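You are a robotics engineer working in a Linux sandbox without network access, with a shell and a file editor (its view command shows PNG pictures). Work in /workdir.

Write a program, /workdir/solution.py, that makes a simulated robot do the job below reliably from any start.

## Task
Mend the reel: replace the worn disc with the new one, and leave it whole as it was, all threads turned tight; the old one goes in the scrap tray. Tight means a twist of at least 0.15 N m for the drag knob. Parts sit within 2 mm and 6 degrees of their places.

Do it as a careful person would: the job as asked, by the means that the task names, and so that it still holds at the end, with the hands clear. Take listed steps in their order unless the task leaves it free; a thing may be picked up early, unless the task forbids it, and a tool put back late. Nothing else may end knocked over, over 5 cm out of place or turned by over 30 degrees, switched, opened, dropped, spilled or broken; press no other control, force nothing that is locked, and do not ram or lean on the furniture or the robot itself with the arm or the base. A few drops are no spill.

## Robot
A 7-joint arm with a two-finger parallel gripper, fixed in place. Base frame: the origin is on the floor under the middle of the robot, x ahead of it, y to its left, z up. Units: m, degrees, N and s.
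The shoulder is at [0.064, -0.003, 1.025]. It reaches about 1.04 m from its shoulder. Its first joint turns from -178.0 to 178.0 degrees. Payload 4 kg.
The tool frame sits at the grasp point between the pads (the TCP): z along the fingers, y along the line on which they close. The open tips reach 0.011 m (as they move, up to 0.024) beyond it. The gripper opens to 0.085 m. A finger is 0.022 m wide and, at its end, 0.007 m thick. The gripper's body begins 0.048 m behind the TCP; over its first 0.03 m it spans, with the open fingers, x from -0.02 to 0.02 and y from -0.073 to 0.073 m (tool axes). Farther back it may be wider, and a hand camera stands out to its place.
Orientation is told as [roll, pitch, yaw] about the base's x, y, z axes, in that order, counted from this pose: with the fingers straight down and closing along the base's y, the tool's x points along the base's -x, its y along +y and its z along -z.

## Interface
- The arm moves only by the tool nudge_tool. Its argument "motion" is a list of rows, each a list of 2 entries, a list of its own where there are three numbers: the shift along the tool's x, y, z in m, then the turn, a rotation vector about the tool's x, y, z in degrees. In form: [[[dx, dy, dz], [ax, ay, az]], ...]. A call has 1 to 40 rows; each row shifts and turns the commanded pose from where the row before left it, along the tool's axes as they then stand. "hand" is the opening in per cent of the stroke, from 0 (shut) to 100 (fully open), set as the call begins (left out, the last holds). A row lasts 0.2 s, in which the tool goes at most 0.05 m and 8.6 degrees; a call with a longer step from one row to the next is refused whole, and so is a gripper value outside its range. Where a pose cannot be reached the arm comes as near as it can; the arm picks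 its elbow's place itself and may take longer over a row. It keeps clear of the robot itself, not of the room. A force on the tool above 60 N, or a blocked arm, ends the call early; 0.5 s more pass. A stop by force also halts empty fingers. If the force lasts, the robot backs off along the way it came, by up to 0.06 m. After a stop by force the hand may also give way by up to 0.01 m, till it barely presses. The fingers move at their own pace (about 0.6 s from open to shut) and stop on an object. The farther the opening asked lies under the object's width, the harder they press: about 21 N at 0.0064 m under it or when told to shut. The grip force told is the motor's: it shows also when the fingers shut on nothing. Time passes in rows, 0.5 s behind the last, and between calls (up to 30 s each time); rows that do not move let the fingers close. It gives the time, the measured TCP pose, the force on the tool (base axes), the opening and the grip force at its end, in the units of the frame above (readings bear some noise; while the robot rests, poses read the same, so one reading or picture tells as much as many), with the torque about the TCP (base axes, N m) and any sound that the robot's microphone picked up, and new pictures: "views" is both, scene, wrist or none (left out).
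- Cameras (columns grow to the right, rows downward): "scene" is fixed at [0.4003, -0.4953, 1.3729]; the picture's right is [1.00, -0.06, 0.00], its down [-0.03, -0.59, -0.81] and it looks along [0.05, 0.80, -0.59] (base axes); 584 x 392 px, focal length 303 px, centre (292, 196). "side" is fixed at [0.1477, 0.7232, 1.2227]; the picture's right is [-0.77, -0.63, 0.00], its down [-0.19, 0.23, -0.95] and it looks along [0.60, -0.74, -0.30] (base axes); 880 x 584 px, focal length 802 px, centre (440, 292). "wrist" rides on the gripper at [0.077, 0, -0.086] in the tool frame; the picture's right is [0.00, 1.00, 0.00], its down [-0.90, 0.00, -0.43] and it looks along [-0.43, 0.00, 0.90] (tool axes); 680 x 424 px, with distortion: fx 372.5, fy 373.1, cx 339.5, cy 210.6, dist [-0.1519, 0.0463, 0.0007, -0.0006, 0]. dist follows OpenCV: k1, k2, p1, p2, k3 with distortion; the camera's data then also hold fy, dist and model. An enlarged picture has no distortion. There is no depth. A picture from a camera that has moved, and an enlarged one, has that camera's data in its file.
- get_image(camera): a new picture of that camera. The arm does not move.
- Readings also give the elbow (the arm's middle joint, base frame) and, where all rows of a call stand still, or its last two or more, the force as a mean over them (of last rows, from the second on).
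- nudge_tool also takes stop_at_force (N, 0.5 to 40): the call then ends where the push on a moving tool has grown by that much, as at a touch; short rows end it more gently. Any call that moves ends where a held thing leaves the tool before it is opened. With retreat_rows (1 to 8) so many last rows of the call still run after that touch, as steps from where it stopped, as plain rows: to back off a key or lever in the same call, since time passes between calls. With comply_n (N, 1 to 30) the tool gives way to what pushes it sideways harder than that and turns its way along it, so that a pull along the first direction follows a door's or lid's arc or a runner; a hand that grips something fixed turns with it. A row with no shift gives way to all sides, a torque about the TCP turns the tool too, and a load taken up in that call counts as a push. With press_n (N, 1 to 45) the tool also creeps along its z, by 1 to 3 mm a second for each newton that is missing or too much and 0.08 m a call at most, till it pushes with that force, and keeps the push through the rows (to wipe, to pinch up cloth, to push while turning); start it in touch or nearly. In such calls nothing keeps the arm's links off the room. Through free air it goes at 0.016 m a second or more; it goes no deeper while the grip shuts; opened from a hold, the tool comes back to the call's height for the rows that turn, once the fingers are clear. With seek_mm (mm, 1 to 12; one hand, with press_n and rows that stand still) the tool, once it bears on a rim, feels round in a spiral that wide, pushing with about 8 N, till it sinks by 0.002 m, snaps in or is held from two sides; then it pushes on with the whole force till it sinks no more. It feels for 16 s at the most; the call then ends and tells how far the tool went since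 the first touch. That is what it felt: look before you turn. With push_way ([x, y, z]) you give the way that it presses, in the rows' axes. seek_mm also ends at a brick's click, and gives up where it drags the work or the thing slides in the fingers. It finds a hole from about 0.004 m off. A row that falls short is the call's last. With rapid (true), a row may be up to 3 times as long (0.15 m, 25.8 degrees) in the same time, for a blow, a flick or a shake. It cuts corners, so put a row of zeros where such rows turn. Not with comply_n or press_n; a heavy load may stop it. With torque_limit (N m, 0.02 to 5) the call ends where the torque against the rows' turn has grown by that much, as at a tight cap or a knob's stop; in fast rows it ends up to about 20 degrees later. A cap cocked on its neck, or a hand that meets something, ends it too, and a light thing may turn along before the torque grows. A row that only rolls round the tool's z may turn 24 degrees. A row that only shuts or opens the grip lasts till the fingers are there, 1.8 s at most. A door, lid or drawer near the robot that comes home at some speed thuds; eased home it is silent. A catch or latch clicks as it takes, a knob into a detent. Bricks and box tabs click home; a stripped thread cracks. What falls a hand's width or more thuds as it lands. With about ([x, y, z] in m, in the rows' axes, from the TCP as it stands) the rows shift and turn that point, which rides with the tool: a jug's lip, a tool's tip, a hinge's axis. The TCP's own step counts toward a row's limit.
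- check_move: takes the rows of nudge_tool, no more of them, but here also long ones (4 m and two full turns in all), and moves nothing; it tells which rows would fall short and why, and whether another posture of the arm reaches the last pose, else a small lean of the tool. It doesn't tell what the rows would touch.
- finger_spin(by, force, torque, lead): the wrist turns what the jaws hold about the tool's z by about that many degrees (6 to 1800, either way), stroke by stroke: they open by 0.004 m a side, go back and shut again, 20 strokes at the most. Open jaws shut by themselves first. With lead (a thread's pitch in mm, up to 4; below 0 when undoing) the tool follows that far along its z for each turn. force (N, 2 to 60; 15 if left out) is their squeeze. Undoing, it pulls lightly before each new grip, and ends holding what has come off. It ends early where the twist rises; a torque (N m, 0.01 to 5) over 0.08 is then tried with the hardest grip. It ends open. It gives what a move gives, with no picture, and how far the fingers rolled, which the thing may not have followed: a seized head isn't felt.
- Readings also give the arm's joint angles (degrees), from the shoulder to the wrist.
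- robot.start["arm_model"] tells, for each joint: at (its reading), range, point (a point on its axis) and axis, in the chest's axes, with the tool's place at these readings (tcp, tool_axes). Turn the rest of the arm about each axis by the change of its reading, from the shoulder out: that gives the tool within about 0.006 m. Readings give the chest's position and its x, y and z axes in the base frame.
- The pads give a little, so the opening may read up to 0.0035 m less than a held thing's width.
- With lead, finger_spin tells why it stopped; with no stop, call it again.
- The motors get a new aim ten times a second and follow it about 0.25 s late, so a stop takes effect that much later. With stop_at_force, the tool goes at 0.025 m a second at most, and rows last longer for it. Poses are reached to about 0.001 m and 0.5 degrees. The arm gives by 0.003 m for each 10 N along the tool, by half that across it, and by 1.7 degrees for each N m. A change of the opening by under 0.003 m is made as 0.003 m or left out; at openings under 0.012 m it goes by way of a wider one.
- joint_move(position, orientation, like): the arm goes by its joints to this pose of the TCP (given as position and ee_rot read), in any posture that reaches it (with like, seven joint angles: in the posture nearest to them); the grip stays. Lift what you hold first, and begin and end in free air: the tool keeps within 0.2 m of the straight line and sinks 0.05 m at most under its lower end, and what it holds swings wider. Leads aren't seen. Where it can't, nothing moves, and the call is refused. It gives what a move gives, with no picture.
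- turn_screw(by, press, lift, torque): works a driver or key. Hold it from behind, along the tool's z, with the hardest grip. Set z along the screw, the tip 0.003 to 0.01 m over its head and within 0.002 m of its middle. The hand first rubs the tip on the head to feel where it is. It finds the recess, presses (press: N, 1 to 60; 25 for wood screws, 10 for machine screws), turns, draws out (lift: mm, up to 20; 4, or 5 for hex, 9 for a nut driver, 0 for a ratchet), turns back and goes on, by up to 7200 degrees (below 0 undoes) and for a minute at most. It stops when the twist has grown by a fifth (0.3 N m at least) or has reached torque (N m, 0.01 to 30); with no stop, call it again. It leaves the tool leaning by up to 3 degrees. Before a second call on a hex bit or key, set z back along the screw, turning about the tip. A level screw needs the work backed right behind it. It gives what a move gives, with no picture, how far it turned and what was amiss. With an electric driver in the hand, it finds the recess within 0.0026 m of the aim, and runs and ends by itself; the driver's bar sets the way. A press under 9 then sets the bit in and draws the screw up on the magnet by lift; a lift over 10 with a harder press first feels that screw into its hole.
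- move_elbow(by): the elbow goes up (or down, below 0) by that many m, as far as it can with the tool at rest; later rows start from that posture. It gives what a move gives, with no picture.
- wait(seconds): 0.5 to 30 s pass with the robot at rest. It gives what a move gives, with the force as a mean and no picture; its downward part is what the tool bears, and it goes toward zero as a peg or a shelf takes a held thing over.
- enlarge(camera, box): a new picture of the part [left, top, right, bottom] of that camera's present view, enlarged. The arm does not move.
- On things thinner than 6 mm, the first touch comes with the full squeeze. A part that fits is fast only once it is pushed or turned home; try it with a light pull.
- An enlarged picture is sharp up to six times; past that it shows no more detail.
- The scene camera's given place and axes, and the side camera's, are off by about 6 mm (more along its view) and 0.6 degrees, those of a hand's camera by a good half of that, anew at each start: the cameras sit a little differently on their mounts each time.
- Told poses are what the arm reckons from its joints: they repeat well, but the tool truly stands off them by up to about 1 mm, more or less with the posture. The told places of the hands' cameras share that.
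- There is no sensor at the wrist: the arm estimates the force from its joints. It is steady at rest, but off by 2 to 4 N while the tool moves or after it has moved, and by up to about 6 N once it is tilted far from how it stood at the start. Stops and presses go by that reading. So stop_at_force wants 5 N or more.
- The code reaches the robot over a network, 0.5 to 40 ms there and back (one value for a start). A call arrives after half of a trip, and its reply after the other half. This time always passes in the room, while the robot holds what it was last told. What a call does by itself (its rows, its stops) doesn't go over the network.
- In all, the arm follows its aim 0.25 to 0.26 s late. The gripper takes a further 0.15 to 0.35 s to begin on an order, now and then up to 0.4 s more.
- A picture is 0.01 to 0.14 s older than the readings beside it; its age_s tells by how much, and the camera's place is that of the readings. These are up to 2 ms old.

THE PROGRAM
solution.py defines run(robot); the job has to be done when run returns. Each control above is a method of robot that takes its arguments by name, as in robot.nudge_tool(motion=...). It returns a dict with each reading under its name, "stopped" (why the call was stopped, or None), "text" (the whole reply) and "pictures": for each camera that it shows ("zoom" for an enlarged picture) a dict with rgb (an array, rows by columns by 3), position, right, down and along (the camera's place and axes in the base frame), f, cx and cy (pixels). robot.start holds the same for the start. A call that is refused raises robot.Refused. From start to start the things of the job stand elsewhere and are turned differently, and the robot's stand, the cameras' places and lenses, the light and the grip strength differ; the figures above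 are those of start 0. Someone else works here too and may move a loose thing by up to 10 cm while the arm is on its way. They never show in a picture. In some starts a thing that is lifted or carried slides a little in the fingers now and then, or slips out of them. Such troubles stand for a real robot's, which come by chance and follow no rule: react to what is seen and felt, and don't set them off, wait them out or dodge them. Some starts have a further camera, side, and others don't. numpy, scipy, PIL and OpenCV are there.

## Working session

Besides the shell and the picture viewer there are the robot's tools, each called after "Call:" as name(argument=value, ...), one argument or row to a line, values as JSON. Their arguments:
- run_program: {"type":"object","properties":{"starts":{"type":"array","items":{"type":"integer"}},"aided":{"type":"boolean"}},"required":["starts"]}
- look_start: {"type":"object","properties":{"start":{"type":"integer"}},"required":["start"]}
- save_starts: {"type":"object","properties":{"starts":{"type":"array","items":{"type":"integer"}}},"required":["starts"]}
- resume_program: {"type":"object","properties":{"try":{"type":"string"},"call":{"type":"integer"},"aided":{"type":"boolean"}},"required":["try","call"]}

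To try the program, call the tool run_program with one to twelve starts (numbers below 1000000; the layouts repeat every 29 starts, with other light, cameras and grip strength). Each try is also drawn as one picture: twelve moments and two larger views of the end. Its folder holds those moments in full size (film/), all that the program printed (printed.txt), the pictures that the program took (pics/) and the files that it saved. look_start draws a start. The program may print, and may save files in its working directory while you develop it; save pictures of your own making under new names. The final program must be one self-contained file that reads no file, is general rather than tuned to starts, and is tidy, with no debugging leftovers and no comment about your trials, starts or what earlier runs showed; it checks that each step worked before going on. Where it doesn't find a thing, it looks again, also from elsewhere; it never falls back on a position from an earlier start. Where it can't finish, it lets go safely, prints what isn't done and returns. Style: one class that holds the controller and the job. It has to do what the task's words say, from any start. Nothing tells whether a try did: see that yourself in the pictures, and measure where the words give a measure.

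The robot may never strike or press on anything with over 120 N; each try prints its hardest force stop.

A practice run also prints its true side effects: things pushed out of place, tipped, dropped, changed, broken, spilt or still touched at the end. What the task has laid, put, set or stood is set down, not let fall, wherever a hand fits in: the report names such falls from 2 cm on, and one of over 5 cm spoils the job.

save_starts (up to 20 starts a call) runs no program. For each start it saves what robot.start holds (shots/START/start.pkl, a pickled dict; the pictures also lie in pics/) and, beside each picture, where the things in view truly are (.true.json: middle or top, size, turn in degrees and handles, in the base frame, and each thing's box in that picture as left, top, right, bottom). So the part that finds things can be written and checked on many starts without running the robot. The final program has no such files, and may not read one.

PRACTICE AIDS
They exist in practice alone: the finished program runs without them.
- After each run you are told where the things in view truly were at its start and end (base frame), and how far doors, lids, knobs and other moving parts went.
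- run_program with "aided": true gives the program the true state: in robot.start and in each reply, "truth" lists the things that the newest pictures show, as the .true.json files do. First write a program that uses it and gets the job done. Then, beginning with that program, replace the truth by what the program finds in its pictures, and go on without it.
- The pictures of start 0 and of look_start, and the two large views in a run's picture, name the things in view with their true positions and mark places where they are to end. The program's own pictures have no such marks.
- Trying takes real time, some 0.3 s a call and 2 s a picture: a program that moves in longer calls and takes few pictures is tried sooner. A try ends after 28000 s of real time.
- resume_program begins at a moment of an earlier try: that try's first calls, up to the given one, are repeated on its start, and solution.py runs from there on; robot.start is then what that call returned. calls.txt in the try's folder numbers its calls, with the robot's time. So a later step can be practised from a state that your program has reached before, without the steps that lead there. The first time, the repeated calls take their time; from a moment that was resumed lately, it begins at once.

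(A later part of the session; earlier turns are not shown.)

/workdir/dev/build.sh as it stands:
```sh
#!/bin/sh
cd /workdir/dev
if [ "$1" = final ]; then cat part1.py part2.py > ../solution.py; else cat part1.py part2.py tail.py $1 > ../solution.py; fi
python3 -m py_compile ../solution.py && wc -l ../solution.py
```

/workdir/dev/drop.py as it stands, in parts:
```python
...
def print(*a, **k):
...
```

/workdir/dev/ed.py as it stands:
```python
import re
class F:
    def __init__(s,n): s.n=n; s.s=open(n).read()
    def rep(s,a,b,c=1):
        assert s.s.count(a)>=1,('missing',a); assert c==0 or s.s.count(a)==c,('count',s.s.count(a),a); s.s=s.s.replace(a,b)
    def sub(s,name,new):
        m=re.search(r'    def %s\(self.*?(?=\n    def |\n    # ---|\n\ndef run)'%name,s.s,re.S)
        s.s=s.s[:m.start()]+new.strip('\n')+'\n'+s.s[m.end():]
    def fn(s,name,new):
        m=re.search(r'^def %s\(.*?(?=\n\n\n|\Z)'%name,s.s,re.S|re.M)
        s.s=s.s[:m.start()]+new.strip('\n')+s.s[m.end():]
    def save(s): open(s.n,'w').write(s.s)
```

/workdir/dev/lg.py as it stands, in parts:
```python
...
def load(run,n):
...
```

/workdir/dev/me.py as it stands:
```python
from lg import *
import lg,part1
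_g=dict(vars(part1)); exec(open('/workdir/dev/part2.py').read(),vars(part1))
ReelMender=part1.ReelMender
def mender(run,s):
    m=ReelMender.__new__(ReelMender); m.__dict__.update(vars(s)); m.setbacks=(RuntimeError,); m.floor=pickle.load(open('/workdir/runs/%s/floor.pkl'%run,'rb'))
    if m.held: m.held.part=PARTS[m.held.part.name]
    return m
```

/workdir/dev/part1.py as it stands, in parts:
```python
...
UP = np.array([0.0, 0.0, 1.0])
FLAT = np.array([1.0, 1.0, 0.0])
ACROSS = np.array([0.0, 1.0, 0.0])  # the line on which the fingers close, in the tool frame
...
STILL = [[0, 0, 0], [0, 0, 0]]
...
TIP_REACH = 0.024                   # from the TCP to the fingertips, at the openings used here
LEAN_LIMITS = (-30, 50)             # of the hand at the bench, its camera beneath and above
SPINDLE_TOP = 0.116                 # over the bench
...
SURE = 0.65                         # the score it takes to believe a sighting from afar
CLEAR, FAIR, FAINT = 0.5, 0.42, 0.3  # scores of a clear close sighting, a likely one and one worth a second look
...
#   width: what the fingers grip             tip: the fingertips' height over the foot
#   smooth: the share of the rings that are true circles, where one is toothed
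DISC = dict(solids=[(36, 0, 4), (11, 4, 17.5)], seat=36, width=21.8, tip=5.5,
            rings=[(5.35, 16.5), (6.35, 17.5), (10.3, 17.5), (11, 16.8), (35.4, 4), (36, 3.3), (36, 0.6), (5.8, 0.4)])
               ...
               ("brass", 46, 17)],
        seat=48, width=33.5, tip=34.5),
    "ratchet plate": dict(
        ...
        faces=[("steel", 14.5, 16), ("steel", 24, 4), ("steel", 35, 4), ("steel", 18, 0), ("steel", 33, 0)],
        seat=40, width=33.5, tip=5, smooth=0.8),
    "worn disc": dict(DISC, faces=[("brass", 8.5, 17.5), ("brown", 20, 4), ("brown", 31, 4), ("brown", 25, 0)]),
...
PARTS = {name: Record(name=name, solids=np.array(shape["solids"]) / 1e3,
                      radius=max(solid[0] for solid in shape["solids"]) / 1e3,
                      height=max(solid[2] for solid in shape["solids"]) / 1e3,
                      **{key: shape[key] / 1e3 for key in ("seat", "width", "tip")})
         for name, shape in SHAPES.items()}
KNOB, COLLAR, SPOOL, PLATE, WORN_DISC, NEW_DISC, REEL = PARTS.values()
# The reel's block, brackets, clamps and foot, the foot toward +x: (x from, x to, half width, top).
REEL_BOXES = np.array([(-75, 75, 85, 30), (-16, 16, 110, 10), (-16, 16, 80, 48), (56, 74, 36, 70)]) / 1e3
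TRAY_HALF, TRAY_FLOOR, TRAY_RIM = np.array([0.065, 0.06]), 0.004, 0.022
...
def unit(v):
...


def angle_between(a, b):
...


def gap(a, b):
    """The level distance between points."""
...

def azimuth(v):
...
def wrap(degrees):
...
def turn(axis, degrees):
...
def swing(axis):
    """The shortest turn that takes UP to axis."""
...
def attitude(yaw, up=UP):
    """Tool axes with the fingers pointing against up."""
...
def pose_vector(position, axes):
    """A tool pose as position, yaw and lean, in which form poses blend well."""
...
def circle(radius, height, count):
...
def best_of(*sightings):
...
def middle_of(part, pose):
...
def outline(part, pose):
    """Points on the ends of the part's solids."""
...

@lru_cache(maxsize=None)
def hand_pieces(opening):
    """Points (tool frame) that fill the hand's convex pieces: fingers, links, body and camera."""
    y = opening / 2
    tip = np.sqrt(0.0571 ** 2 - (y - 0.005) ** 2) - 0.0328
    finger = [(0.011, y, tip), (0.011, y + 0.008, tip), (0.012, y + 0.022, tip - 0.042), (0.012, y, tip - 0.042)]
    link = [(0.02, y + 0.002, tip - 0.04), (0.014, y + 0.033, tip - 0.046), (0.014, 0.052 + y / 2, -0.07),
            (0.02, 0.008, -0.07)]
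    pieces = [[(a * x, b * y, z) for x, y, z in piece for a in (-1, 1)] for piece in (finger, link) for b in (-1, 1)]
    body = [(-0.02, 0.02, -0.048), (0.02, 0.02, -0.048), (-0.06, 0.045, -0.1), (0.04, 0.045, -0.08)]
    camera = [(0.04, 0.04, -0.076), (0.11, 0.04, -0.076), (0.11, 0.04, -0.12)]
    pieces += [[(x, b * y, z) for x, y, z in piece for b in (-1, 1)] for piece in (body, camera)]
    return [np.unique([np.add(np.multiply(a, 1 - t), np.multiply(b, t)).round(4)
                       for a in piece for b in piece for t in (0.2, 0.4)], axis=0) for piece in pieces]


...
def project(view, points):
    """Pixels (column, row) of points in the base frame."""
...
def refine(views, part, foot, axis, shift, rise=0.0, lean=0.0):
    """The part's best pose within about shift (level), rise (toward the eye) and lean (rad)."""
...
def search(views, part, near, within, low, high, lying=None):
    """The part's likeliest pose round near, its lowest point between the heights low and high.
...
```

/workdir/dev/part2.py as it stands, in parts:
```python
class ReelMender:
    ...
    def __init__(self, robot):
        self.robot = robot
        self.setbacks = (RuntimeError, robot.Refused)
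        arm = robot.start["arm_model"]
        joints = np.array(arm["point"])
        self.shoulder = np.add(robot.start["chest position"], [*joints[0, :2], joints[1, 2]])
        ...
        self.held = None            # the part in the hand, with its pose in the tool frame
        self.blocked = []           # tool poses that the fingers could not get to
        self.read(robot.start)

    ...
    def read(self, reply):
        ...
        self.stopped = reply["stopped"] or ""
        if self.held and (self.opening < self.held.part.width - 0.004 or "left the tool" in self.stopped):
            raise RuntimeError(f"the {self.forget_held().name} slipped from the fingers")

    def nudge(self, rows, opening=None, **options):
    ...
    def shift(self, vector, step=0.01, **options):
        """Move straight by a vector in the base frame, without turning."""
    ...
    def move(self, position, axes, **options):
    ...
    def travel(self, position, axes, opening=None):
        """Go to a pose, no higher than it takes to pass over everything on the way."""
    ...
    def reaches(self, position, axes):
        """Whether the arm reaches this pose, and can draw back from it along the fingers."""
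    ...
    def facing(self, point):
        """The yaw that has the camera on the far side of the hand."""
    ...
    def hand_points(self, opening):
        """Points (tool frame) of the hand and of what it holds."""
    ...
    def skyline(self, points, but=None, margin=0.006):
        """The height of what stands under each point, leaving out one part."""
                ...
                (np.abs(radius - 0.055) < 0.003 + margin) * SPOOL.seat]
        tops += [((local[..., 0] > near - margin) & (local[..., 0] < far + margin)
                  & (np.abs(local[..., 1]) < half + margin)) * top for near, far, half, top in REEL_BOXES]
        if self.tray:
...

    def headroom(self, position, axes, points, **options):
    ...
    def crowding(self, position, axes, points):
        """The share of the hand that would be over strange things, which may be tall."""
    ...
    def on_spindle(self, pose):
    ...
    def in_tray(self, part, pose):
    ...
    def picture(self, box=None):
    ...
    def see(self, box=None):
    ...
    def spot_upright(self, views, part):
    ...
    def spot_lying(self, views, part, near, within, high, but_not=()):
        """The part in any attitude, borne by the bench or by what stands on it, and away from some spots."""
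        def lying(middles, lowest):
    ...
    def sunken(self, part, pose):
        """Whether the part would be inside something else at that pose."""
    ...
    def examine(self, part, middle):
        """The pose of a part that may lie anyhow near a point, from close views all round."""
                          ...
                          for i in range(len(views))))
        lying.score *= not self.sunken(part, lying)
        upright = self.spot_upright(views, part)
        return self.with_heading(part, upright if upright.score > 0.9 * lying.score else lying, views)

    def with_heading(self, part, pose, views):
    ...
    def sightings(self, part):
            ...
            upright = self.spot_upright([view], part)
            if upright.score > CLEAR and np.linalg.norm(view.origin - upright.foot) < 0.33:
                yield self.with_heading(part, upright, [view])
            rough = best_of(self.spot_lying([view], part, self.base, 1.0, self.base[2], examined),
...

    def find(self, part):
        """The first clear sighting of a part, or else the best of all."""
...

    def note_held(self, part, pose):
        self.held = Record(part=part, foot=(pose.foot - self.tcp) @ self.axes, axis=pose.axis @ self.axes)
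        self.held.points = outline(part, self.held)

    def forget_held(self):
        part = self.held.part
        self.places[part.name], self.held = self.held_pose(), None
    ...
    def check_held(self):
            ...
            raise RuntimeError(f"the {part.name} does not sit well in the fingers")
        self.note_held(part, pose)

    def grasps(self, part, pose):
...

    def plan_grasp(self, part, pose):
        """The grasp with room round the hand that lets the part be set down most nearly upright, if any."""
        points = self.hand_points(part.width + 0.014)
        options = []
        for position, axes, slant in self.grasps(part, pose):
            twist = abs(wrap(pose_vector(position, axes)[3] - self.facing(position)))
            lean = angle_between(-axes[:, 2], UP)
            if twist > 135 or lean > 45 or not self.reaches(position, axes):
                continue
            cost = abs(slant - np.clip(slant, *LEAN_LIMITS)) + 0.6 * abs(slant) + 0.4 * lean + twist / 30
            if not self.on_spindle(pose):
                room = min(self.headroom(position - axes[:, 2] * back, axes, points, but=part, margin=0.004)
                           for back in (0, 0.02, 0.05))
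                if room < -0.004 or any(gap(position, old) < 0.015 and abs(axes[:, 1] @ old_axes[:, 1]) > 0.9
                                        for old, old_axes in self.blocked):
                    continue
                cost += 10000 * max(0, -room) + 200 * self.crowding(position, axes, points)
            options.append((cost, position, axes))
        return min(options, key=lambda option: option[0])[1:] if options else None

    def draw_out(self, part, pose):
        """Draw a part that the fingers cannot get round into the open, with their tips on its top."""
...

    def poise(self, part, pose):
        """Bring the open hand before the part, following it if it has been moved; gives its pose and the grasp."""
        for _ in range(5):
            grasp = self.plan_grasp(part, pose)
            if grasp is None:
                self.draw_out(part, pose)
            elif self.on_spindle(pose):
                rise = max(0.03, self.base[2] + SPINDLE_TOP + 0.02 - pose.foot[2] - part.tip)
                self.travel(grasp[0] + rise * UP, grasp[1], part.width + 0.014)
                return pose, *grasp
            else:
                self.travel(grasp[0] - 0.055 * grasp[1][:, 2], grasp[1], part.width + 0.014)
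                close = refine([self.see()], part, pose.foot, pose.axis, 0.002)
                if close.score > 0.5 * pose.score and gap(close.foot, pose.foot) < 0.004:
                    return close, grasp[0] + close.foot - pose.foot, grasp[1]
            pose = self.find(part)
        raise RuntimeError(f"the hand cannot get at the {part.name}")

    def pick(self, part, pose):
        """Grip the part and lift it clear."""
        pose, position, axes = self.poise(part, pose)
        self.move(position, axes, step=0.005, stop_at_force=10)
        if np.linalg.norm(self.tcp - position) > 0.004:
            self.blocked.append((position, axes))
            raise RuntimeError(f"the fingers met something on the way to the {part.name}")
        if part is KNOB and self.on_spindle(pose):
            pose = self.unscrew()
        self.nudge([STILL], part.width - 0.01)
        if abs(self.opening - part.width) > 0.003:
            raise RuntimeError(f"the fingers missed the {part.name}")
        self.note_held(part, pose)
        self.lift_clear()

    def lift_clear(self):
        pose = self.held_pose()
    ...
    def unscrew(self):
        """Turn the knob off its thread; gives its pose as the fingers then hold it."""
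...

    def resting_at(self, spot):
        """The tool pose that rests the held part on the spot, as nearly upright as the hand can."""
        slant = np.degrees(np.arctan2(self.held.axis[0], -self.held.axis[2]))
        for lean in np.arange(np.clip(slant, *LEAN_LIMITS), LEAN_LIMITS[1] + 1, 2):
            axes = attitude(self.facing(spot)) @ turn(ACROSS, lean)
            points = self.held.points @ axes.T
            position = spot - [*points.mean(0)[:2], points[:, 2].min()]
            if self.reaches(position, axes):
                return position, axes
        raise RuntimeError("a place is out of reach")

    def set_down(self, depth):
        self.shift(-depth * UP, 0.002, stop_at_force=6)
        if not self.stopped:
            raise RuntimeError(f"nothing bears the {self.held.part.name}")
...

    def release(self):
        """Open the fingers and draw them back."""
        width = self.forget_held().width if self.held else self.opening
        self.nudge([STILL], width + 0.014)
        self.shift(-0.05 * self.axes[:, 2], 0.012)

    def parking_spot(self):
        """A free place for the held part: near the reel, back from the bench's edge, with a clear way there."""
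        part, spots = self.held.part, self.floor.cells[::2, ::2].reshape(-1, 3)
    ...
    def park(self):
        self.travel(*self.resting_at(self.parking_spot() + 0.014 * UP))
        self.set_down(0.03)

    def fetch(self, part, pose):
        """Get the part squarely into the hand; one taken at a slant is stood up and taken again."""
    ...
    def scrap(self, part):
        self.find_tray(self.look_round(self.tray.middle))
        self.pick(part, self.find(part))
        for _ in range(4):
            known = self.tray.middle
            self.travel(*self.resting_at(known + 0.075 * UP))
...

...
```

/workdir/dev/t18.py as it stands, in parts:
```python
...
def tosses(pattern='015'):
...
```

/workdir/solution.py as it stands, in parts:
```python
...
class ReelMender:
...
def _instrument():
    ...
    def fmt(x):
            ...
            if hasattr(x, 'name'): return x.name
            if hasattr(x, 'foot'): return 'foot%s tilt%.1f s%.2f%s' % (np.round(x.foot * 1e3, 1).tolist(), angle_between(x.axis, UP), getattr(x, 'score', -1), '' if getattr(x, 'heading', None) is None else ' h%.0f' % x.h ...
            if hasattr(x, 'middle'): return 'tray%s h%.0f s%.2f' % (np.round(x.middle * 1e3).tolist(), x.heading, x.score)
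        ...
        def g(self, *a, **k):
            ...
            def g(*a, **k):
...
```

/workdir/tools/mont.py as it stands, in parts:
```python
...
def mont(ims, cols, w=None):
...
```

View /workdir/view/a.png

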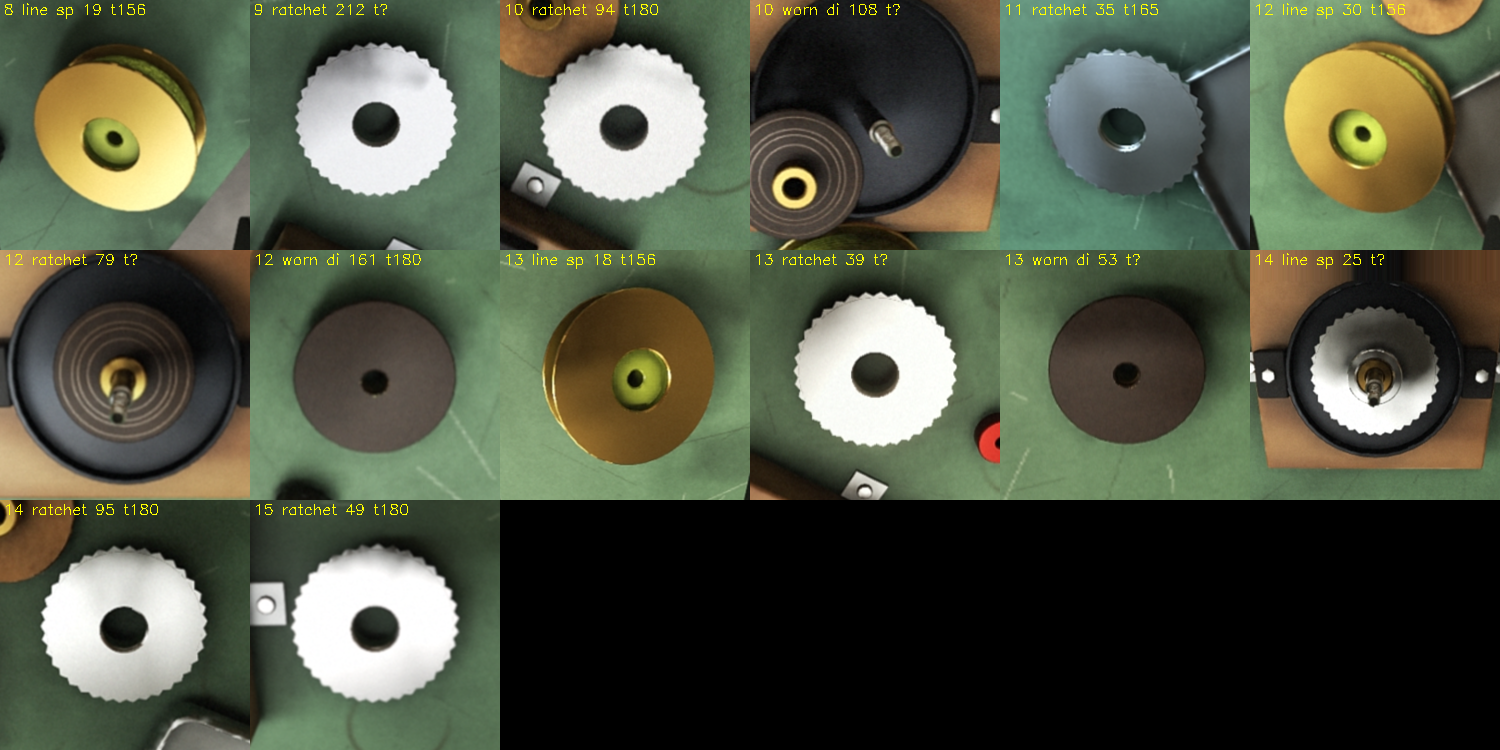

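```bash
cd /workdir/dev; cat > t19.py <<'E'
from t18 import *
ims=[]
for run,name,ns,seg in tosses():
    if (run[9:],name) in (('9','worn disc'),('10','worn disc'),('14','worn disc'),('10','line spool')):
        print(run,name); print('\n'.join(l[:150] for l in seg[:32] if '= ' in l))
        ims+=[load(run,n)[0].picture['rgb'][:,:,::-1] for n in ns[:2]]
cv2.imwrite('/workdir/view/a.png',mont([cv2.resize(i,None,fx=.55,fy=.55,interpolation=cv2.INTER_AREA) for i in ims],4))
E
python3 t19.py
```

```text
015_start9 worn disc
1726.6     = spot_on_spindle foot[559.6, 100.8, 845.2] tilt0.0 s0.00 
1726.6     = spot_on_bench foot[506.8, 113.2, 778.1] tilt0.0 s0.00 
1726.6     = spot_lying foot[510.9, 112.0, 769.3] tilt123.6 s0.71 
1726.6     = spot_lying foot[518.0, 111.7, 778.5] tilt15.4 s0.95 
1736.8       = spot_lying foot[516.4, 112.3, 775.2] tilt17.2 s0.83 
1736.8       = spot_lying foot[516.4, 112.3, 775.1] tilt17.2 s0.83 
1736.8       = spot_lying foot[516.4, 112.3, 775.1] tilt17.2 s0.83 
1736.8       = spot_on_spindle foot[559.6, 100.8, 801.4] tilt0.0 s0.04 
1736.8       = spot_on_bench foot[475.4, -38.1, 747.6] tilt0.0 s0.00 
1736.8     = examine foot[559.6, 100.8, 801.4] tilt0.0 s0.04 TRUE [0.52, 0.111, 0.784] z[0.764, 0.804] tilt16 yaw-92.0
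1749.1     = spot_on_spindle foot[559.6, 100.8, 810.4] tilt0.0 s0.01 
1749.1     = spot_on_bench foot[521.6, 110.5, 778.1] tilt0.0 s0.00 
1749.1     = spot_lying foot[617.2, -67.7, 745.0] tilt147.8 s0.46 
1749.1     = spot_lying foot[498.2, 114.0, 746.4] tilt119.6 s0.51 
015_start10 line spool
 330.8     = spot_on_spindle foot[660.2, 150.0, 797.7] tilt0.0 s0.07 
 330.8     = spot_on_bench foot[658.8, 149.3, 845.7] tilt0.0 s0.00 
 330.8     = spot_lying foot[555.8, 145.7, 779.9] tilt148.3 s0.35 
 330.8     = spot_lying foot[654.3, 119.1, 795.0] tilt47.1 s0.24 
 343.1       = spot_lying foot[545.3, 151.9, 746.0] tilt18.2 s0.74 
 343.1       = spot_lying foot[535.4, 151.5, 778.3] tilt162.2 s0.59 
 343.1       = spot_lying foot[545.2, 151.9, 745.9] tilt18.1 s0.74 
 343.1       = spot_on_spindle foot[660.2, 150.0, 810.9] tilt0.0 s0.01 
 343.1       = spot_on_bench foot[532.2, 151.2, 747.7] tilt0.0 s0.00 
 343.1     = examine foot[660.2, 150.0, 810.9] tilt0.0 s0.01 h-171 TRUE [0.536, 0.152, 0.771] z[0.73, 0.813] tilt19 yaw-88.0
 358.5     = spot_on_spindle foot[660.2, 150.0, 775.2] tilt0.0 s0.16 
 358.5     = spot_on_bench foot[661.8, 147.1, 845.7] tilt0.0 s0.00 
 358.5     = spot_lying foot[708.2, -60.4, 750.3] tilt55.4 s0.41 
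 358.5     = spot_lying foot[659.0, 162.9, 805.6] tilt119.6 s0.35 
015_start10 worn disc
 988.4     = spot_on_spindle foot[660.2, 150.0, 842.1] tilt0.0 s0.03 
 988.4     = spot_on_bench foot[599.6, 187.5, 887.1] tilt0.0 s0.00 
 988.4     = spot_lying foot[652.8, 15.9, 771.9] tilt106.7 s0.47 
 988.4     = spot_lying foot[626.1, 186.1, 774.5] tilt1.2 s0.92 
 999.5       = spot_lying foot[626.4, 185.7, 774.8] tilt0.3 s0.90 
 999.5       = spot_lying foot[626.4, 185.7, 774.9] tilt0.4 s0.90 
 999.5       = spot_lying foot[626.5, 185.7, 774.8] tilt0.3 s0.90 
 999.5       = spot_on_spindle foot[660.2, 150.0, 800.7] tilt0.0 s0.04 
 999.5       = spot_on_bench foot[618.6, 184.3, 908.1] tilt0.0 s0.00 
 999.5     = examine foot[660.2, 150.0, 800.7] tilt0.0 s0.04 TRUE [0.626, 0.186, 0.785] z[0.776, 0.794] tilt0 yaw-97.0 OLD
1011.7     = spot_on_spindle foot[660.2, 150.0, 817.2] tilt0.0 s0.02 
1011.7     = spot_on_bench foot[612.4, 195.3, 908.1] tilt0.0 s0.00 
1011.7     = spot_lying foot[611.2, 195.5, 759.2] tilt107.0 s0.37 
1011.7     = spot_lying foot[640.2, 187.6, 807.3] tilt22.3 s0.67 
015_start14 worn disc
 997.5     = spot_on_spindle foot[609.9, 199.6, 808.7] tilt0.0 s0.02 
 997.5     = spot_on_bench foot[502.5, 140.6, 729.9] tilt0.0 s0.41 
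 997.5     = spot_lying foot[521.7, 142.4, 750.1] tilt99.6 s0.51 
 997.5     = spot_lying foot[517.0, 141.9, 748.0] tilt31.0 s0.68 
1009.7       = spot_lying foot[517.4, 142.1, 749.1] tilt31.9 s0.80 
1009.7       = spot_lying foot[517.4, 142.0, 749.1] tilt31.9 s0.80 
1009.7       = spot_lying foot[517.4, 142.0, 749.1] tilt31.9 s0.80 
1009.7       = spot_on_spindle foot[609.9, 199.6, 800.6] tilt0.0 s0.01 
1009.7       = spot_on_bench foot[514.5, 141.9, 759.9] tilt0.0 s0.00 
1009.7     = examine foot[609.9, 199.6, 800.6] tilt0.0 s0.01 TRUE [0.513, 0.142, 0.757] z[0.726, 0.787] tilt32 yaw-107.0
1021.8     = spot_on_spindle foot[609.9, 199.6, 808.7] tilt0.0 s0.02 
1021.8     = spot_on_bench foot[511.9, 143.6, 759.9] tilt0.0 s0.00 
1021.8     = spot_lying foot[628.9, 18.4, 748.4] tilt145.4 s0.55 
1021.8     = spot_lying foot[519.4, 142.6, 761.6] tilt147.8 s0.55 
```

View /workdir/view/a.png

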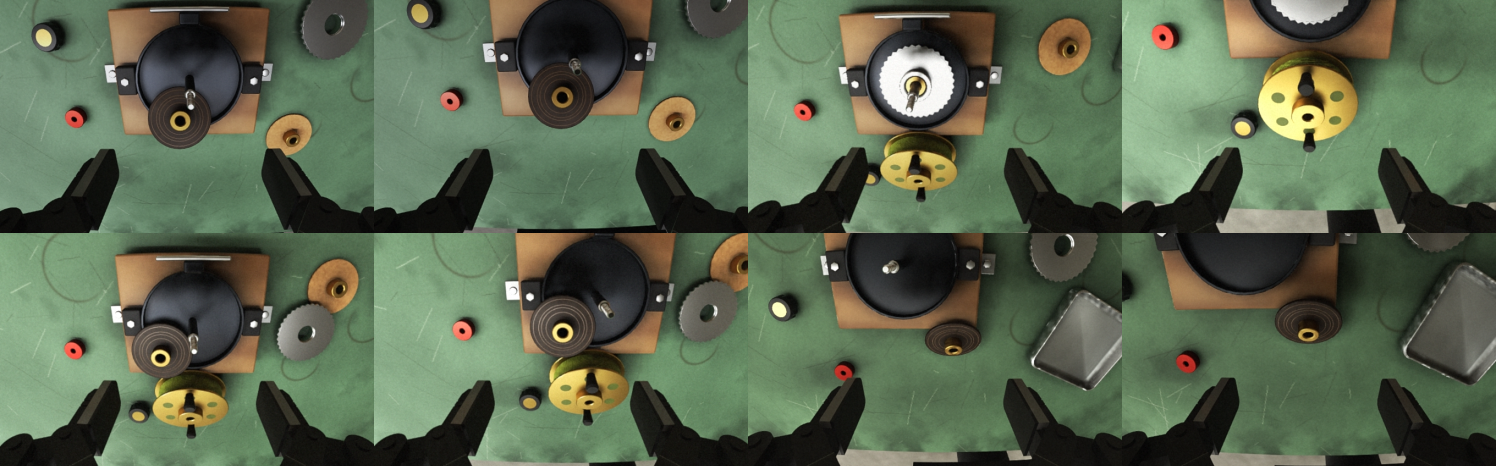

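```bash
cd /workdir/dev; cat > t20.py <<'E'
from t18 import *
ims=[]
for run,name,ns,seg in tosses():
    if (run[9:],name) in (('9','worn disc'),('14','worn disc')):
        v,s,t=load(run,ns[1] if run[9:]=='9' else ns[0]); im=cv2.resize(v.picture['rgb'][:,:,::-1].copy(),None,fx=2,fy=2,interpolation=cv2.INTER_CUBIC)
        for a,b,h,z in REEL_BOXES:
            P=s.base+np.array([[a,-h,z],[b,-h,z],[b,h,z],[a,h,z]]); Q=np.concatenate([np.linspace(p,q,20) for p,q in zip(P,np.roll(P,1,0))])
            for u in project(v,Q): cv2.circle(im,tuple(int(x) for x in u*2+.5),1,(255,0,255),-1)
        for r,z in ((.058,.048),(.052,.048),(.052,.036)):
            for u in project(v,s.base+circle(r,z,60)): cv2.circle(im,tuple(int(x) for x in u*2+.5),1,(255,255,0),-1)
        ims.append(im[:560,330:1080])
        m=mender(run,s); part=PARTS[name]; p=m.spot_lying([load(run,n)[0] for n in ns[1:4]],part,s.base,.14,.8); P=outline(part,p); d=m.skyline(P,but=part,margin=-.004)-P[:,2]; print(d.max(),(P[d.argmax()]-s.base)*1e3,{k:np.round(x.foot*1e3) for k,x in s.places.items()})
cv2.imwrite('/workdir/view/a.png',np.hstack(ims))
E
python3 t20.py
```

```text
0.01365985526315594 [-9.07147041  7.10427321 34.34014474] {'drag knob': array([610., 271., 730.]), 'drag collar': array([500., 261., 730.]), 'line spool': array([ 503., -303.,  781.]), 'ratchet plate': array([622., -70., 730.]), 'worn disc': array([546., 103., 853.]), 'new disc': array([464., -53., 730.])}
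0.1268889090672537 [-73.83735735 -29.0533022   30.60346053] {'drag knob': array([559., 369., 730.]), 'drag collar': array([460., 301., 730.]), 'line spool': array([572., 198., 854.]), 'ratchet plate': array([635.,  17., 730.]), 'worn disc': array([545., 165., 854.]), 'new disc': array([692.,  78., 730.])}
```

View /workdir/view/a.png

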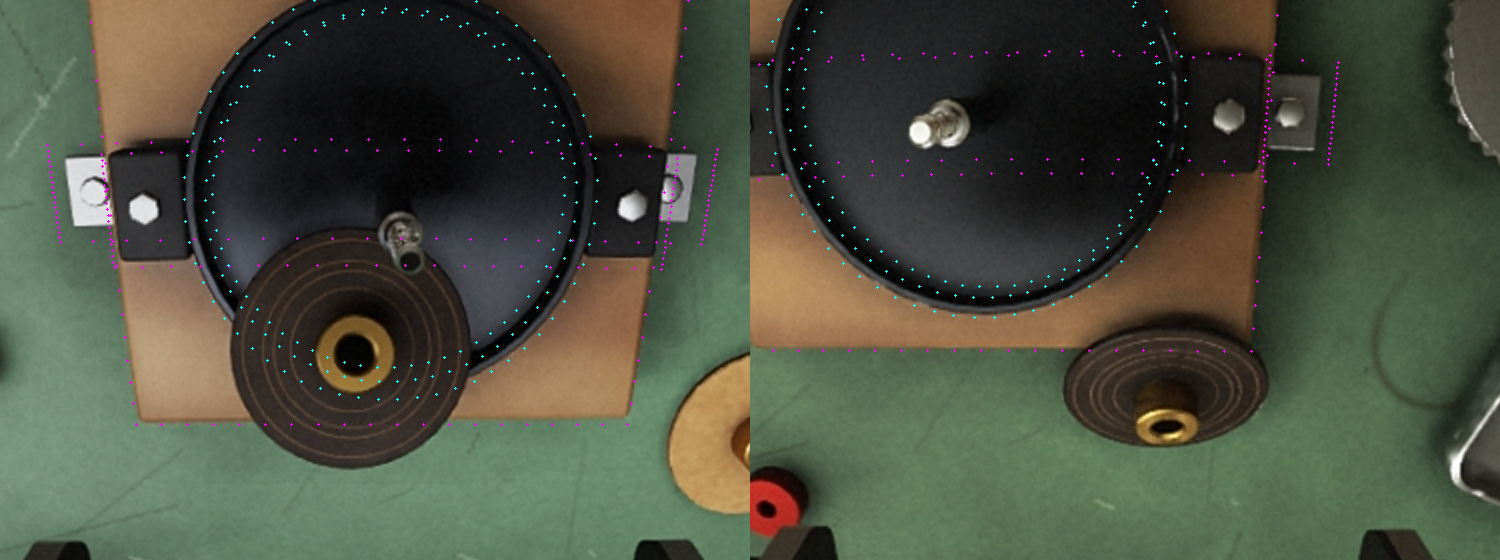

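```bash
cd /workdir/dev; cp part1.py part1_v12.py; cp part2.py part2_v12.py; python3 - <<'E'
from ed import F
f=F('part1.py')
f.rep('''# The reel's block, brackets, clamps and foot, the foot toward +x: (x from, x to, half width, top).
REEL_BOXES = np.array([(-75, 75, 85, 30), (-16, 16, 110, 10), (-16, 16, 80, 48), (56, 74, 36, 70)]) / 1e3''',
'''# The reel's block, brackets, clamps and foot, the foot toward +x: (x from, x to, |y| from, |y| to, top).
REEL_BOXES = np.array([(-75, 75, -85, 85, 30), (-14, 14, 85, 108, 10), (-16, 16, 56, 80, 48), (56, 74, -36, 36, 70)]) / 1e3''')
f.rep('''@lru_cache(maxsize=None)
def hand_pieces(opening):
    """Points (tool frame) that fill the hand's convex pieces: fingers, links, body and camera."""
    y = opening / 2
    tip = np.sqrt(0.0571 ** 2 - (y - 0.005) ** 2) - 0.0328
''','''def tip_reach(opening):
    """From the TCP to the fingertips, which swing on their links."""
    return np.sqrt(0.0571 ** 2 - (opening / 2 - 0.005) ** 2) - 0.0328


@lru_cache(maxsize=None)
def hand_pieces(opening):
    """Points (tool frame) that fill the hand's convex pieces: fingers, links, body, camera and wrist."""
    y, tip = opening / 2, tip_reach(opening)
''')
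f.rep('''    pieces += [[(x, b * y, z) for x, y, z in piece for b in (-1, 1)] for piece in (body, camera)]''',
'''    wrist = [(-0.04, 0.04, -0.12), (0.04, 0.04, -0.12), (-0.04, 0.04, -0.2), (0.04, 0.04, -0.2)]
    pieces += [[(x, b * y, z) for x, y, z in piece for b in (-1, 1)] for piece in (body, camera, wrist)]''')
f.rep('''#   smooth: the share''','''#   rim: a flat part's thickness at its rim  smooth: the share''')
f.rep("seat=36, width=21.8, tip=5.5,","seat=36, width=21.8, tip=5.5, rim=4,")
f.rep("seat=48, width=33.5, tip=34.5)","seat=48, width=33.5, tip=34.5, rim=33)")
f.rep("tip=5, smooth=0.8","tip=5, rim=4, smooth=0.8")
f.rep('''**{key: shape[key] / 1e3 for key in ("seat", "width", "tip")})''','''**{key: shape.get(key, 0) / 1e3 for key in ("seat", "width", "tip", "rim")})''')
f.save()
f=F('part2.py')
f.rep('''        self.blocked = []           # tool poses that the fingers could not get to
''','''        self.failed = []            # the grasps that have failed since the last good one
''')
f.rep("self.opening < self.held.part.width - 0.004","self.opening < self.held.width - 0.003")
f.rep('''        tops += [((local[..., 0] > near - margin) & (local[..., 0] < far + margin)
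                  & (np.abs(local[..., 1]) < half + margin)) * top for near, far, half, top in REEL_BOXES]''',
'''        x, y = local[..., 0], np.abs(local[..., 1])
        tops += [((x > x0 - margin) & (x < x1 + margin) & (y > y0 - margin) & (y < y1 + margin)) * top
                 for x0, x1, y0, y1, top in REEL_BOXES]''')
f.rep('''        lying.score *= not self.sunken(part, lying)
        upright = self.spot_upright(views, part)
        return self.with_heading(part, upright if upright.score > 0.9 * lying.score else lying, views)''',
'''        flipped = refine(views, part, [*middle_of(part, lying)[:2], self.base[2] + part.height], -UP, 0.003)
        level = best_of(self.spot_upright(views, part), flipped)
        lying.score -= 0.15 * self.sunken(part, lying)
        return self.with_heading(part, level if level.score > 0.9 * lying.score else lying, views)''')
f.rep('''            if upright.score > CLEAR and np.linalg.norm(view.origin - upright.foot) < 0.33:
''','''            close = np.linalg.norm(view.origin - upright.foot) < 0.33
            if close and upright.score > (CLEAR if self.on_spindle(upright) else SURE):
''')
f.sub('note_held','''
    def note_held(self, part, pose):
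        self.held = Record(part=part, width=self.opening,
                           foot=(pose.foot - self.tcp) @ self.axes, axis=pose.axis @ self.axes)
        self.held.points = outline(part, self.held)
''')
f.sub('grasps','''
    def side_grasps(self, part, pose):
        """Grasps of the part's round side or hub; the more they slant, the less upright it can be set down."""
        first = self.facing(pose.foot) if pose.axis[2] > 0.999 else azimuth(pose.axis)
        yaws = pose.heading + np.array([0, 180]) if part is SPOOL else first + np.arange(0, 360, 15)
        slants = [0, 6, 12, *range(20, 41 if part.rim else 181, 10)]
        for yaw, slant in product(yaws, {*slants, *(-slant for slant in slants)}):
            axes, sine = attitude(yaw, pose.axis) @ turn(ACROSS, slant), abs(np.sin(np.radians(slant)))
            height = min(part.tip + 0.011 * sine, part.height if part.rim else part.height / 2)
            tip = pose.foot + pose.axis * (height if abs(slant) < 90 else part.height - height)
            if angle_between(-axes[:, 2], UP) < 45:
                yield Record(position=tip + axes[:, 2] * (0.006 * sine ** 2 - TIP_REACH), axes=axes, pose=pose,
                             entry=-0.055 * axes[:, 2], width=part.width, opening=part.width + 0.014,
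                             cost=abs(slant - np.clip(slant, *LEAN_LIMITS)) + 0.6 * abs(slant))

    def rim_grasps(self, part, pose):
        """Grasps of a flat part's rim by its faces, to turn it over. Taken at a slant, it tips into line."""
        upper = pose.axis * np.sign(pose.axis[2])
        for angle, slant, depth, side in product(range(0, 360, 10), (0, 12, 24, 34), (0.014, 0.0115, 0.009), (1, -1)):
            outward = swing(pose.axis) @ turn(UP, angle)[:, 0]
            sine, cosine = np.sin(np.radians(slant)), np.cos(np.radians(slant))
            along, across = -outward * cosine - upper * sine, upper * cosine - outward * sine
            play = 0.007 * (1 - slant / 34)
            opening = (part.rim + depth * sine) / cosine + play + 0.007
            corner = pose.foot + (pose.axis - upper) * part.rim / 2 + outward * part.radius
            position = corner + along * (depth - tip_reach(opening)) + across * (opening / 2 - play)
            axis = across * np.sign(pose.axis[2])
            foot = position + along * (TIP_REACH - depth + part.radius) - axis * part.rim / 2
            on_handle = part is SPOOL and abs(np.cos(np.radians(angle - pose.heading))) > 0.8
            if angle_between(-along, UP) < 58:
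                yield Record(position=position, axes=np.c_[side * np.cross(across, along), side * across, along],
                             pose=Record(foot=foot, axis=axis), entry=0.03 * outward, width=part.rim,
                             opening=opening, cost=100 + slant / 2 - 2000 * depth + 30 * on_handle)
''')
f.sub('plan_grasp','''
    def plan_grasp(self, part, pose):
        """The easiest grasp with room round the hand that has not failed yet, if there is one."""
        options = []
        for grasp in chain(self.side_grasps(part, pose), self.rim_grasps(part, pose) if part.rim else []):
            position, axes, points = grasp.position, grasp.axes, self.hand_points(grasp.opening)
            twist = abs(wrap(pose_vector(position, axes)[3] - self.facing(position)))
            if twist > 135 or not self.reaches(position, axes):
                continue
            outward = -axes[:, 2] @ unit((position - self.shoulder) * FLAT)
            grasp.cost += 0.4 * angle_between(-axes[:, 2], UP) + twist / 30 + 20 * max(outward, 0)
            if not self.on_spindle(pose):
                room = min(self.headroom(position + grasp.entry * share, axes, points, but=part, margin=0.004)
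                           for share in (0, 0.4, 1))
                if room < -0.003 or any(gap(position, old.position) < 0.015 and abs(axes[:, 1] @ old.axes[:, 1]) > 0.9
                                        for old in self.failed):
                    continue
                grasp.cost += 10000 * max(0, -room) + 200 * self.crowding(position, axes, points)
            options.append(grasp)
        return min(options, key=lambda grasp: grasp.cost, default=None)
''')
f.sub('poise','''
    def poise(self, part, pose):
        """Bring the open hand before the part, following it if it has been moved; gives the grasp."""
        for _ in range(5):
            grasp = self.plan_grasp(part, pose)
            if not grasp:
                self.draw_out(part, pose)
            elif self.on_spindle(pose):
                rise = max(0.03, self.base[2] + SPINDLE_TOP + 0.02 - pose.foot[2] - part.tip)
                self.travel(grasp.position + rise * UP, grasp.axes, grasp.opening)
                return grasp
            else:
                self.failed.append(grasp)
                self.travel(grasp.position + grasp.entry, grasp.axes, grasp.opening)
                if grasp.pose is not pose:
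                    return grasp
                grasp.pose = refine([self.see()], part, pose.foot, pose.axis, 0.002)
                if grasp.pose.score > 0.5 * pose.score and gap(grasp.pose.foot, pose.foot) < 0.004:
                    grasp.position += grasp.pose.foot - pose.foot
                    return grasp
            pose = self.find(part)
        raise RuntimeError(f"the hand cannot get at the {part.name}")
''')
f.sub('pick','''
    def pick(self, part, pose):
        """Grip the part and lift it clear."""
        grasp = self.poise(part, pose)
        self.move(grasp.position, grasp.axes, step=0.005, stop_at_force=10)
        if np.linalg.norm(self.tcp - grasp.position) > 0.004:
            raise RuntimeError(f"the fingers met something on the way to the {part.name}")
        if part is KNOB and self.on_spindle(grasp.pose):
            grasp.pose = self.unscrew()
        self.nudge([STILL], grasp.width - 0.01)
        if not -0.003 < self.opening - grasp.width < grasp.opening - grasp.width - 0.008:
            raise RuntimeError(f"the fingers missed the {part.name}")
        self.note_held(part, grasp.pose, grasp.width)
        self.failed.clear()
        self.lift_clear()
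''')
f.rep("def note_held(self, part, pose):","def note_held(self, part, pose, width):")
f.rep("width=self.opening,\n                           foot=","width=width, foot=")
f.rep("        self.note_held(part, pose)\n","        self.note_held(part, pose, part.width)\n")
f.rep("if not -0.003 < self.opening - grasp.width < grasp.opening - grasp.width - 0.008:","if not grasp.width - 0.003 < self.opening < grasp.opening - 0.008:")
f.sub('resting_at','''
    def resting_at(self, spot):
        """The tool pose that rests the held part on the spot, as nearly upright as the hand can."""
        roll = turn(UP, -90 * round(self.held.axis[1]))
        axis = roll @ self.held.axis
        slant = np.degrees(np.arctan2(axis[0], -axis[2]))
        for lean in np.arange(np.clip(slant, *LEAN_LIMITS), LEAN_LIMITS[1] + 1, 2):
            axes = attitude(self.facing(spot)) @ turn(ACROSS, lean) @ roll
            points = self.held.points @ axes.T
            position = spot - [*points.mean(0)[:2], points[:, 2].min()]
            if self.reaches(position, axes):
                return position, axes
        raise RuntimeError("a place is out of reach")
''')
f.sub('set_down','''
    def set_down(self):
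        self.shift(-0.06 * UP, 0.002, stop_at_force=6)
        if not self.stopped:
            raise RuntimeError(f"nothing bears the {self.held.part.name}")
        self.release()
''')
f.rep("self.set_down(0.03)","self.set_down()",0)
f.sub('release','''
    def release(self):
        """Open the fingers and draw them back."""
        if self.held:
            self.forget_held()
        self.nudge([STILL], self.opening + 0.014)
        self.shift(-0.05 * self.axes[:, 2], 0.012)
''')
f.rep('''        self.pick(part, self.find(part))
        for _ in range(4):
            known''','''        pose = self.find(part)
        if self.in_tray(part, pose) and pose.axis[2] < 0:
            return
        self.fetch(part, pose)
        for _ in range(4):
            known''')
f.save()
f=F('tail.py')
f.rep("            if hasattr(x, 'foot'):","            if hasattr(x, 'entry'): return 'grasp %s %s w%.0f o%.0f c%.0f' % (fmt(x.position), fmt(x.axes), x.width * 1e3, x.opening * 1e3, x.cost)\n            if hasattr(x, 'foot'):")
f.save()
E
./build.sh; cat > t21.py <<'E'
from t18 import *
for run,name,ns,seg in list(tosses())[int(sys.argv[1])::2]:
    ex=[k for k,l in enumerate(seg) if '= examine' in l]
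    if not ex: continue
    ns=[int(l.split('pic d')[1]) for l in seg[:ex[0]] if 'pic d' in l]
    V=[load(run,n) for n in ns]; s=V[-1][1]; m=mender(run,s); part=PARTS[name]; m.failed=[]
    if not any(name in x[2] for x in V[-3:]) and 'TRUE' not in seg[ex[0]]: continue
    mid=np.array(eval(re.search(r'examine .*? (\[.*?\])',[l for l in seg if ' examine ' in l][0]).group(1)))/1e3
    it=iter([x[0] for x in V[-3:]]); m.look_at=lambda *a: next(it)
    up=m.spot_upright([V[0][0]],part).score
    p=m.examine(part,mid); t0=time.time(); g=m.plan_grasp(part,p); T=[x[2][name] for x in V if name in x[2]]
    print(run[9:],name,'up1 %.2f'%up,'s%.2f tilt%.0f'%(p.score,angle_between(p.axis,UP)),np.round(middle_of(part,p)*1e3),'TRUE',(T[-1]['centre'],T[-1]['tilt']) if T else '',
       g and 'w%.0f o%.0f c%.0f %s'%(g.width*1e3,g.opening*1e3,g.cost,np.round(pose_vector(g.position,g.axes)[3:])),'%.1fs'%(time.time()-t0),flush=True)
E
python3 t21.py 0 & python3 t21.py 1; wait
```

```text
1256 ../solution.py
8 line spool up1 0.42 s0.65 tilt156 [421. 156. 763.] TRUE ([0.419, 0.155, 0.757], 156) w33 o51 c103 [152.  40. -15.] 0.3s
8 worn disc up1 0.01 s0.86 tilt26 [605. 319. 753.] TRUE ([0.605, 0.319, 0.753], 26) w22 o36 c16 [-135.  -22.   -4.] 0.8s
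8 worn disc up1 0.03 s0.88 tilt1 [625. 230. 784.] TRUE ([0.625, 0.23, 0.785], 0) w22 o36 c1 [-173.   -0.    1.] 1.0s
9 line spool up1 0.09 s0.27 tilt180 [562. 100. 753.] TRUE ([0.659, 0.018, 0.785], 43) None 0.3s
9 line spool up1 0.07 s0.19 tilt180 [557. 106. 753.] TRUE ([0.527, -0.313, 0.78], 90) None 0.2s
9 worn disc up1 0.07 s0.83 tilt17 [519. 112. 783.] TRUE ([0.52, 0.111, 0.784], 16) w22 o36 c11 [-179.    4.    5.] 1.0s
9 ratchet plate up1 0.40 s0.98 tilt168 [620. -68. 738.] TRUE  w4 o20 c108 [-114.  -20.  -50.] 0.7s
10 ratchet plate up1 0.45 s1.01 tilt167 [635.  -5. 737.] TRUE ([0.636, -0.005, 0.738], 180) w4 o20 c109 [ 66. -21. -49.] 0.7s
11 ratchet plate up1 0.35 s0.87 tilt167 [ 602. -221.  741.] TRUE ([0.602, -0.223, 0.742], 165) w4 o21 c108 [155. -45.  11.] 0.2s
10 line spool up1 0.07 s0.59 tilt18 [538. 152. 767.] TRUE ([0.536, 0.152, 0.771], 19) w34 o48 c8 [-178.    0.  -18.] 0.2s
11 worn disc up1 0.03 s0.90 tilt1 [590.   5. 783.] TRUE ([0.59, 0.005, 0.785], 0) w22 o36 c1 [-164.   -1.   -1.] 1.0s
10 worn disc up1 0.03 s0.75 tilt0 [626. 186. 784.] TRUE ([0.626, 0.186, 0.785], 0) w4 o21 c112 [-150.  -48.  -28.] 1.5s
12 line spool up1 0.06 s0.65 tilt157 [ 641. -105.  762.] TRUE ([0.643, -0.106, 0.757], 156) w33 o56 c110 [-167.   49.  -14.] 0.2s
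11 line spool up1 0.13 s0.05 tilt180 [662. -94. 752.] TRUE ([0.338, -0.13, 0.756], 0) w33 o53 c154 [100.  10. -55.] 0.3s
12 worn disc up1 0.32 s0.85 tilt180 [517. 113. 738.] TRUE ([0.517, 0.112, 0.739], 180) w4 o20 c117 [-150.  -48.  -28.] 0.3s
12 line spool up1 0.21 s0.69 tilt22 [553. 103. 770.] TRUE ([0.551, 0.102, 0.774], 23) w34 o48 c11 [-110.    1.  -22.] 0.3s
13 ratchet plate up1 0.40 s0.93 tilt163 [693.  32. 735.] TRUE  w4 o20 c105 [-121.  -27.  -41.] 0.7s
12 ratchet plate up1 0.45 s0.40 tilt0 [660. 151. 774.] TRUE  w34 o48 c0 [-166.    0.    0.] 0.2s
14 line spool up1 0.33 s0.76 tilt18 [490. 145. 768.] TRUE ([0.489, 0.145, 0.772], 19) w34 o48 c9 [159.   1. -18.] 0.4s
13 line spool up1 0.44 s0.66 tilt156 [575. 418. 762.] TRUE ([0.574, 0.42, 0.757], 156) w33 o56 c113 [-92.  25. -49.] 0.2s
14 ratchet plate up1 0.39 s0.91 tilt180 [634.  17. 738.] TRUE ([0.634, 0.016, 0.738], 180) w4 o18 c122 [170.  55. -10.] 0.3s
13 worn disc up1 0.32 s0.84 tilt180 [524. 109. 738.] TRUE  w4 o20 c117 [-180.   56.    0.] 0.3s
15 line spool up1 0.07 s0.24 tilt180 [565. 153. 753.] TRUE ([0.49, -0.476, 0.757], 156) None 0.5s
14 line spool up1 0.15 s0.21 tilt180 [604. 196. 752.] TRUE ([0.831, -0.083, 0.027], 0) None 0.3s
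15 worn disc up1 0.03 s0.90 tilt1 [527. 183. 784.] TRUE ([0.527, 0.182, 0.785], 0) w22 o36 c1 [-174.    0.    1.] 0.9s
14 worn disc up1 0.41 s0.65 tilt32 [513. 142. 756.] TRUE ([0.513, 0.142, 0.757], 32) w22 o36 c15 [-105.   -0.  -32.] 1.1s
15 ratchet plate up1 0.43 s1.04 tilt165 [548.  -4. 738.] TRUE ([0.55, -0.004, 0.738], 180) w4 o20 c107 [114.  29. -45.] 0.4s
15 worn disc up1 0.02 s0.13 tilt140 [555.   5. 767.] TRUE ([0.47, 0.196, 0.759], 40) w4 o18 c93 [158.  46. -19.] 0.5s
```

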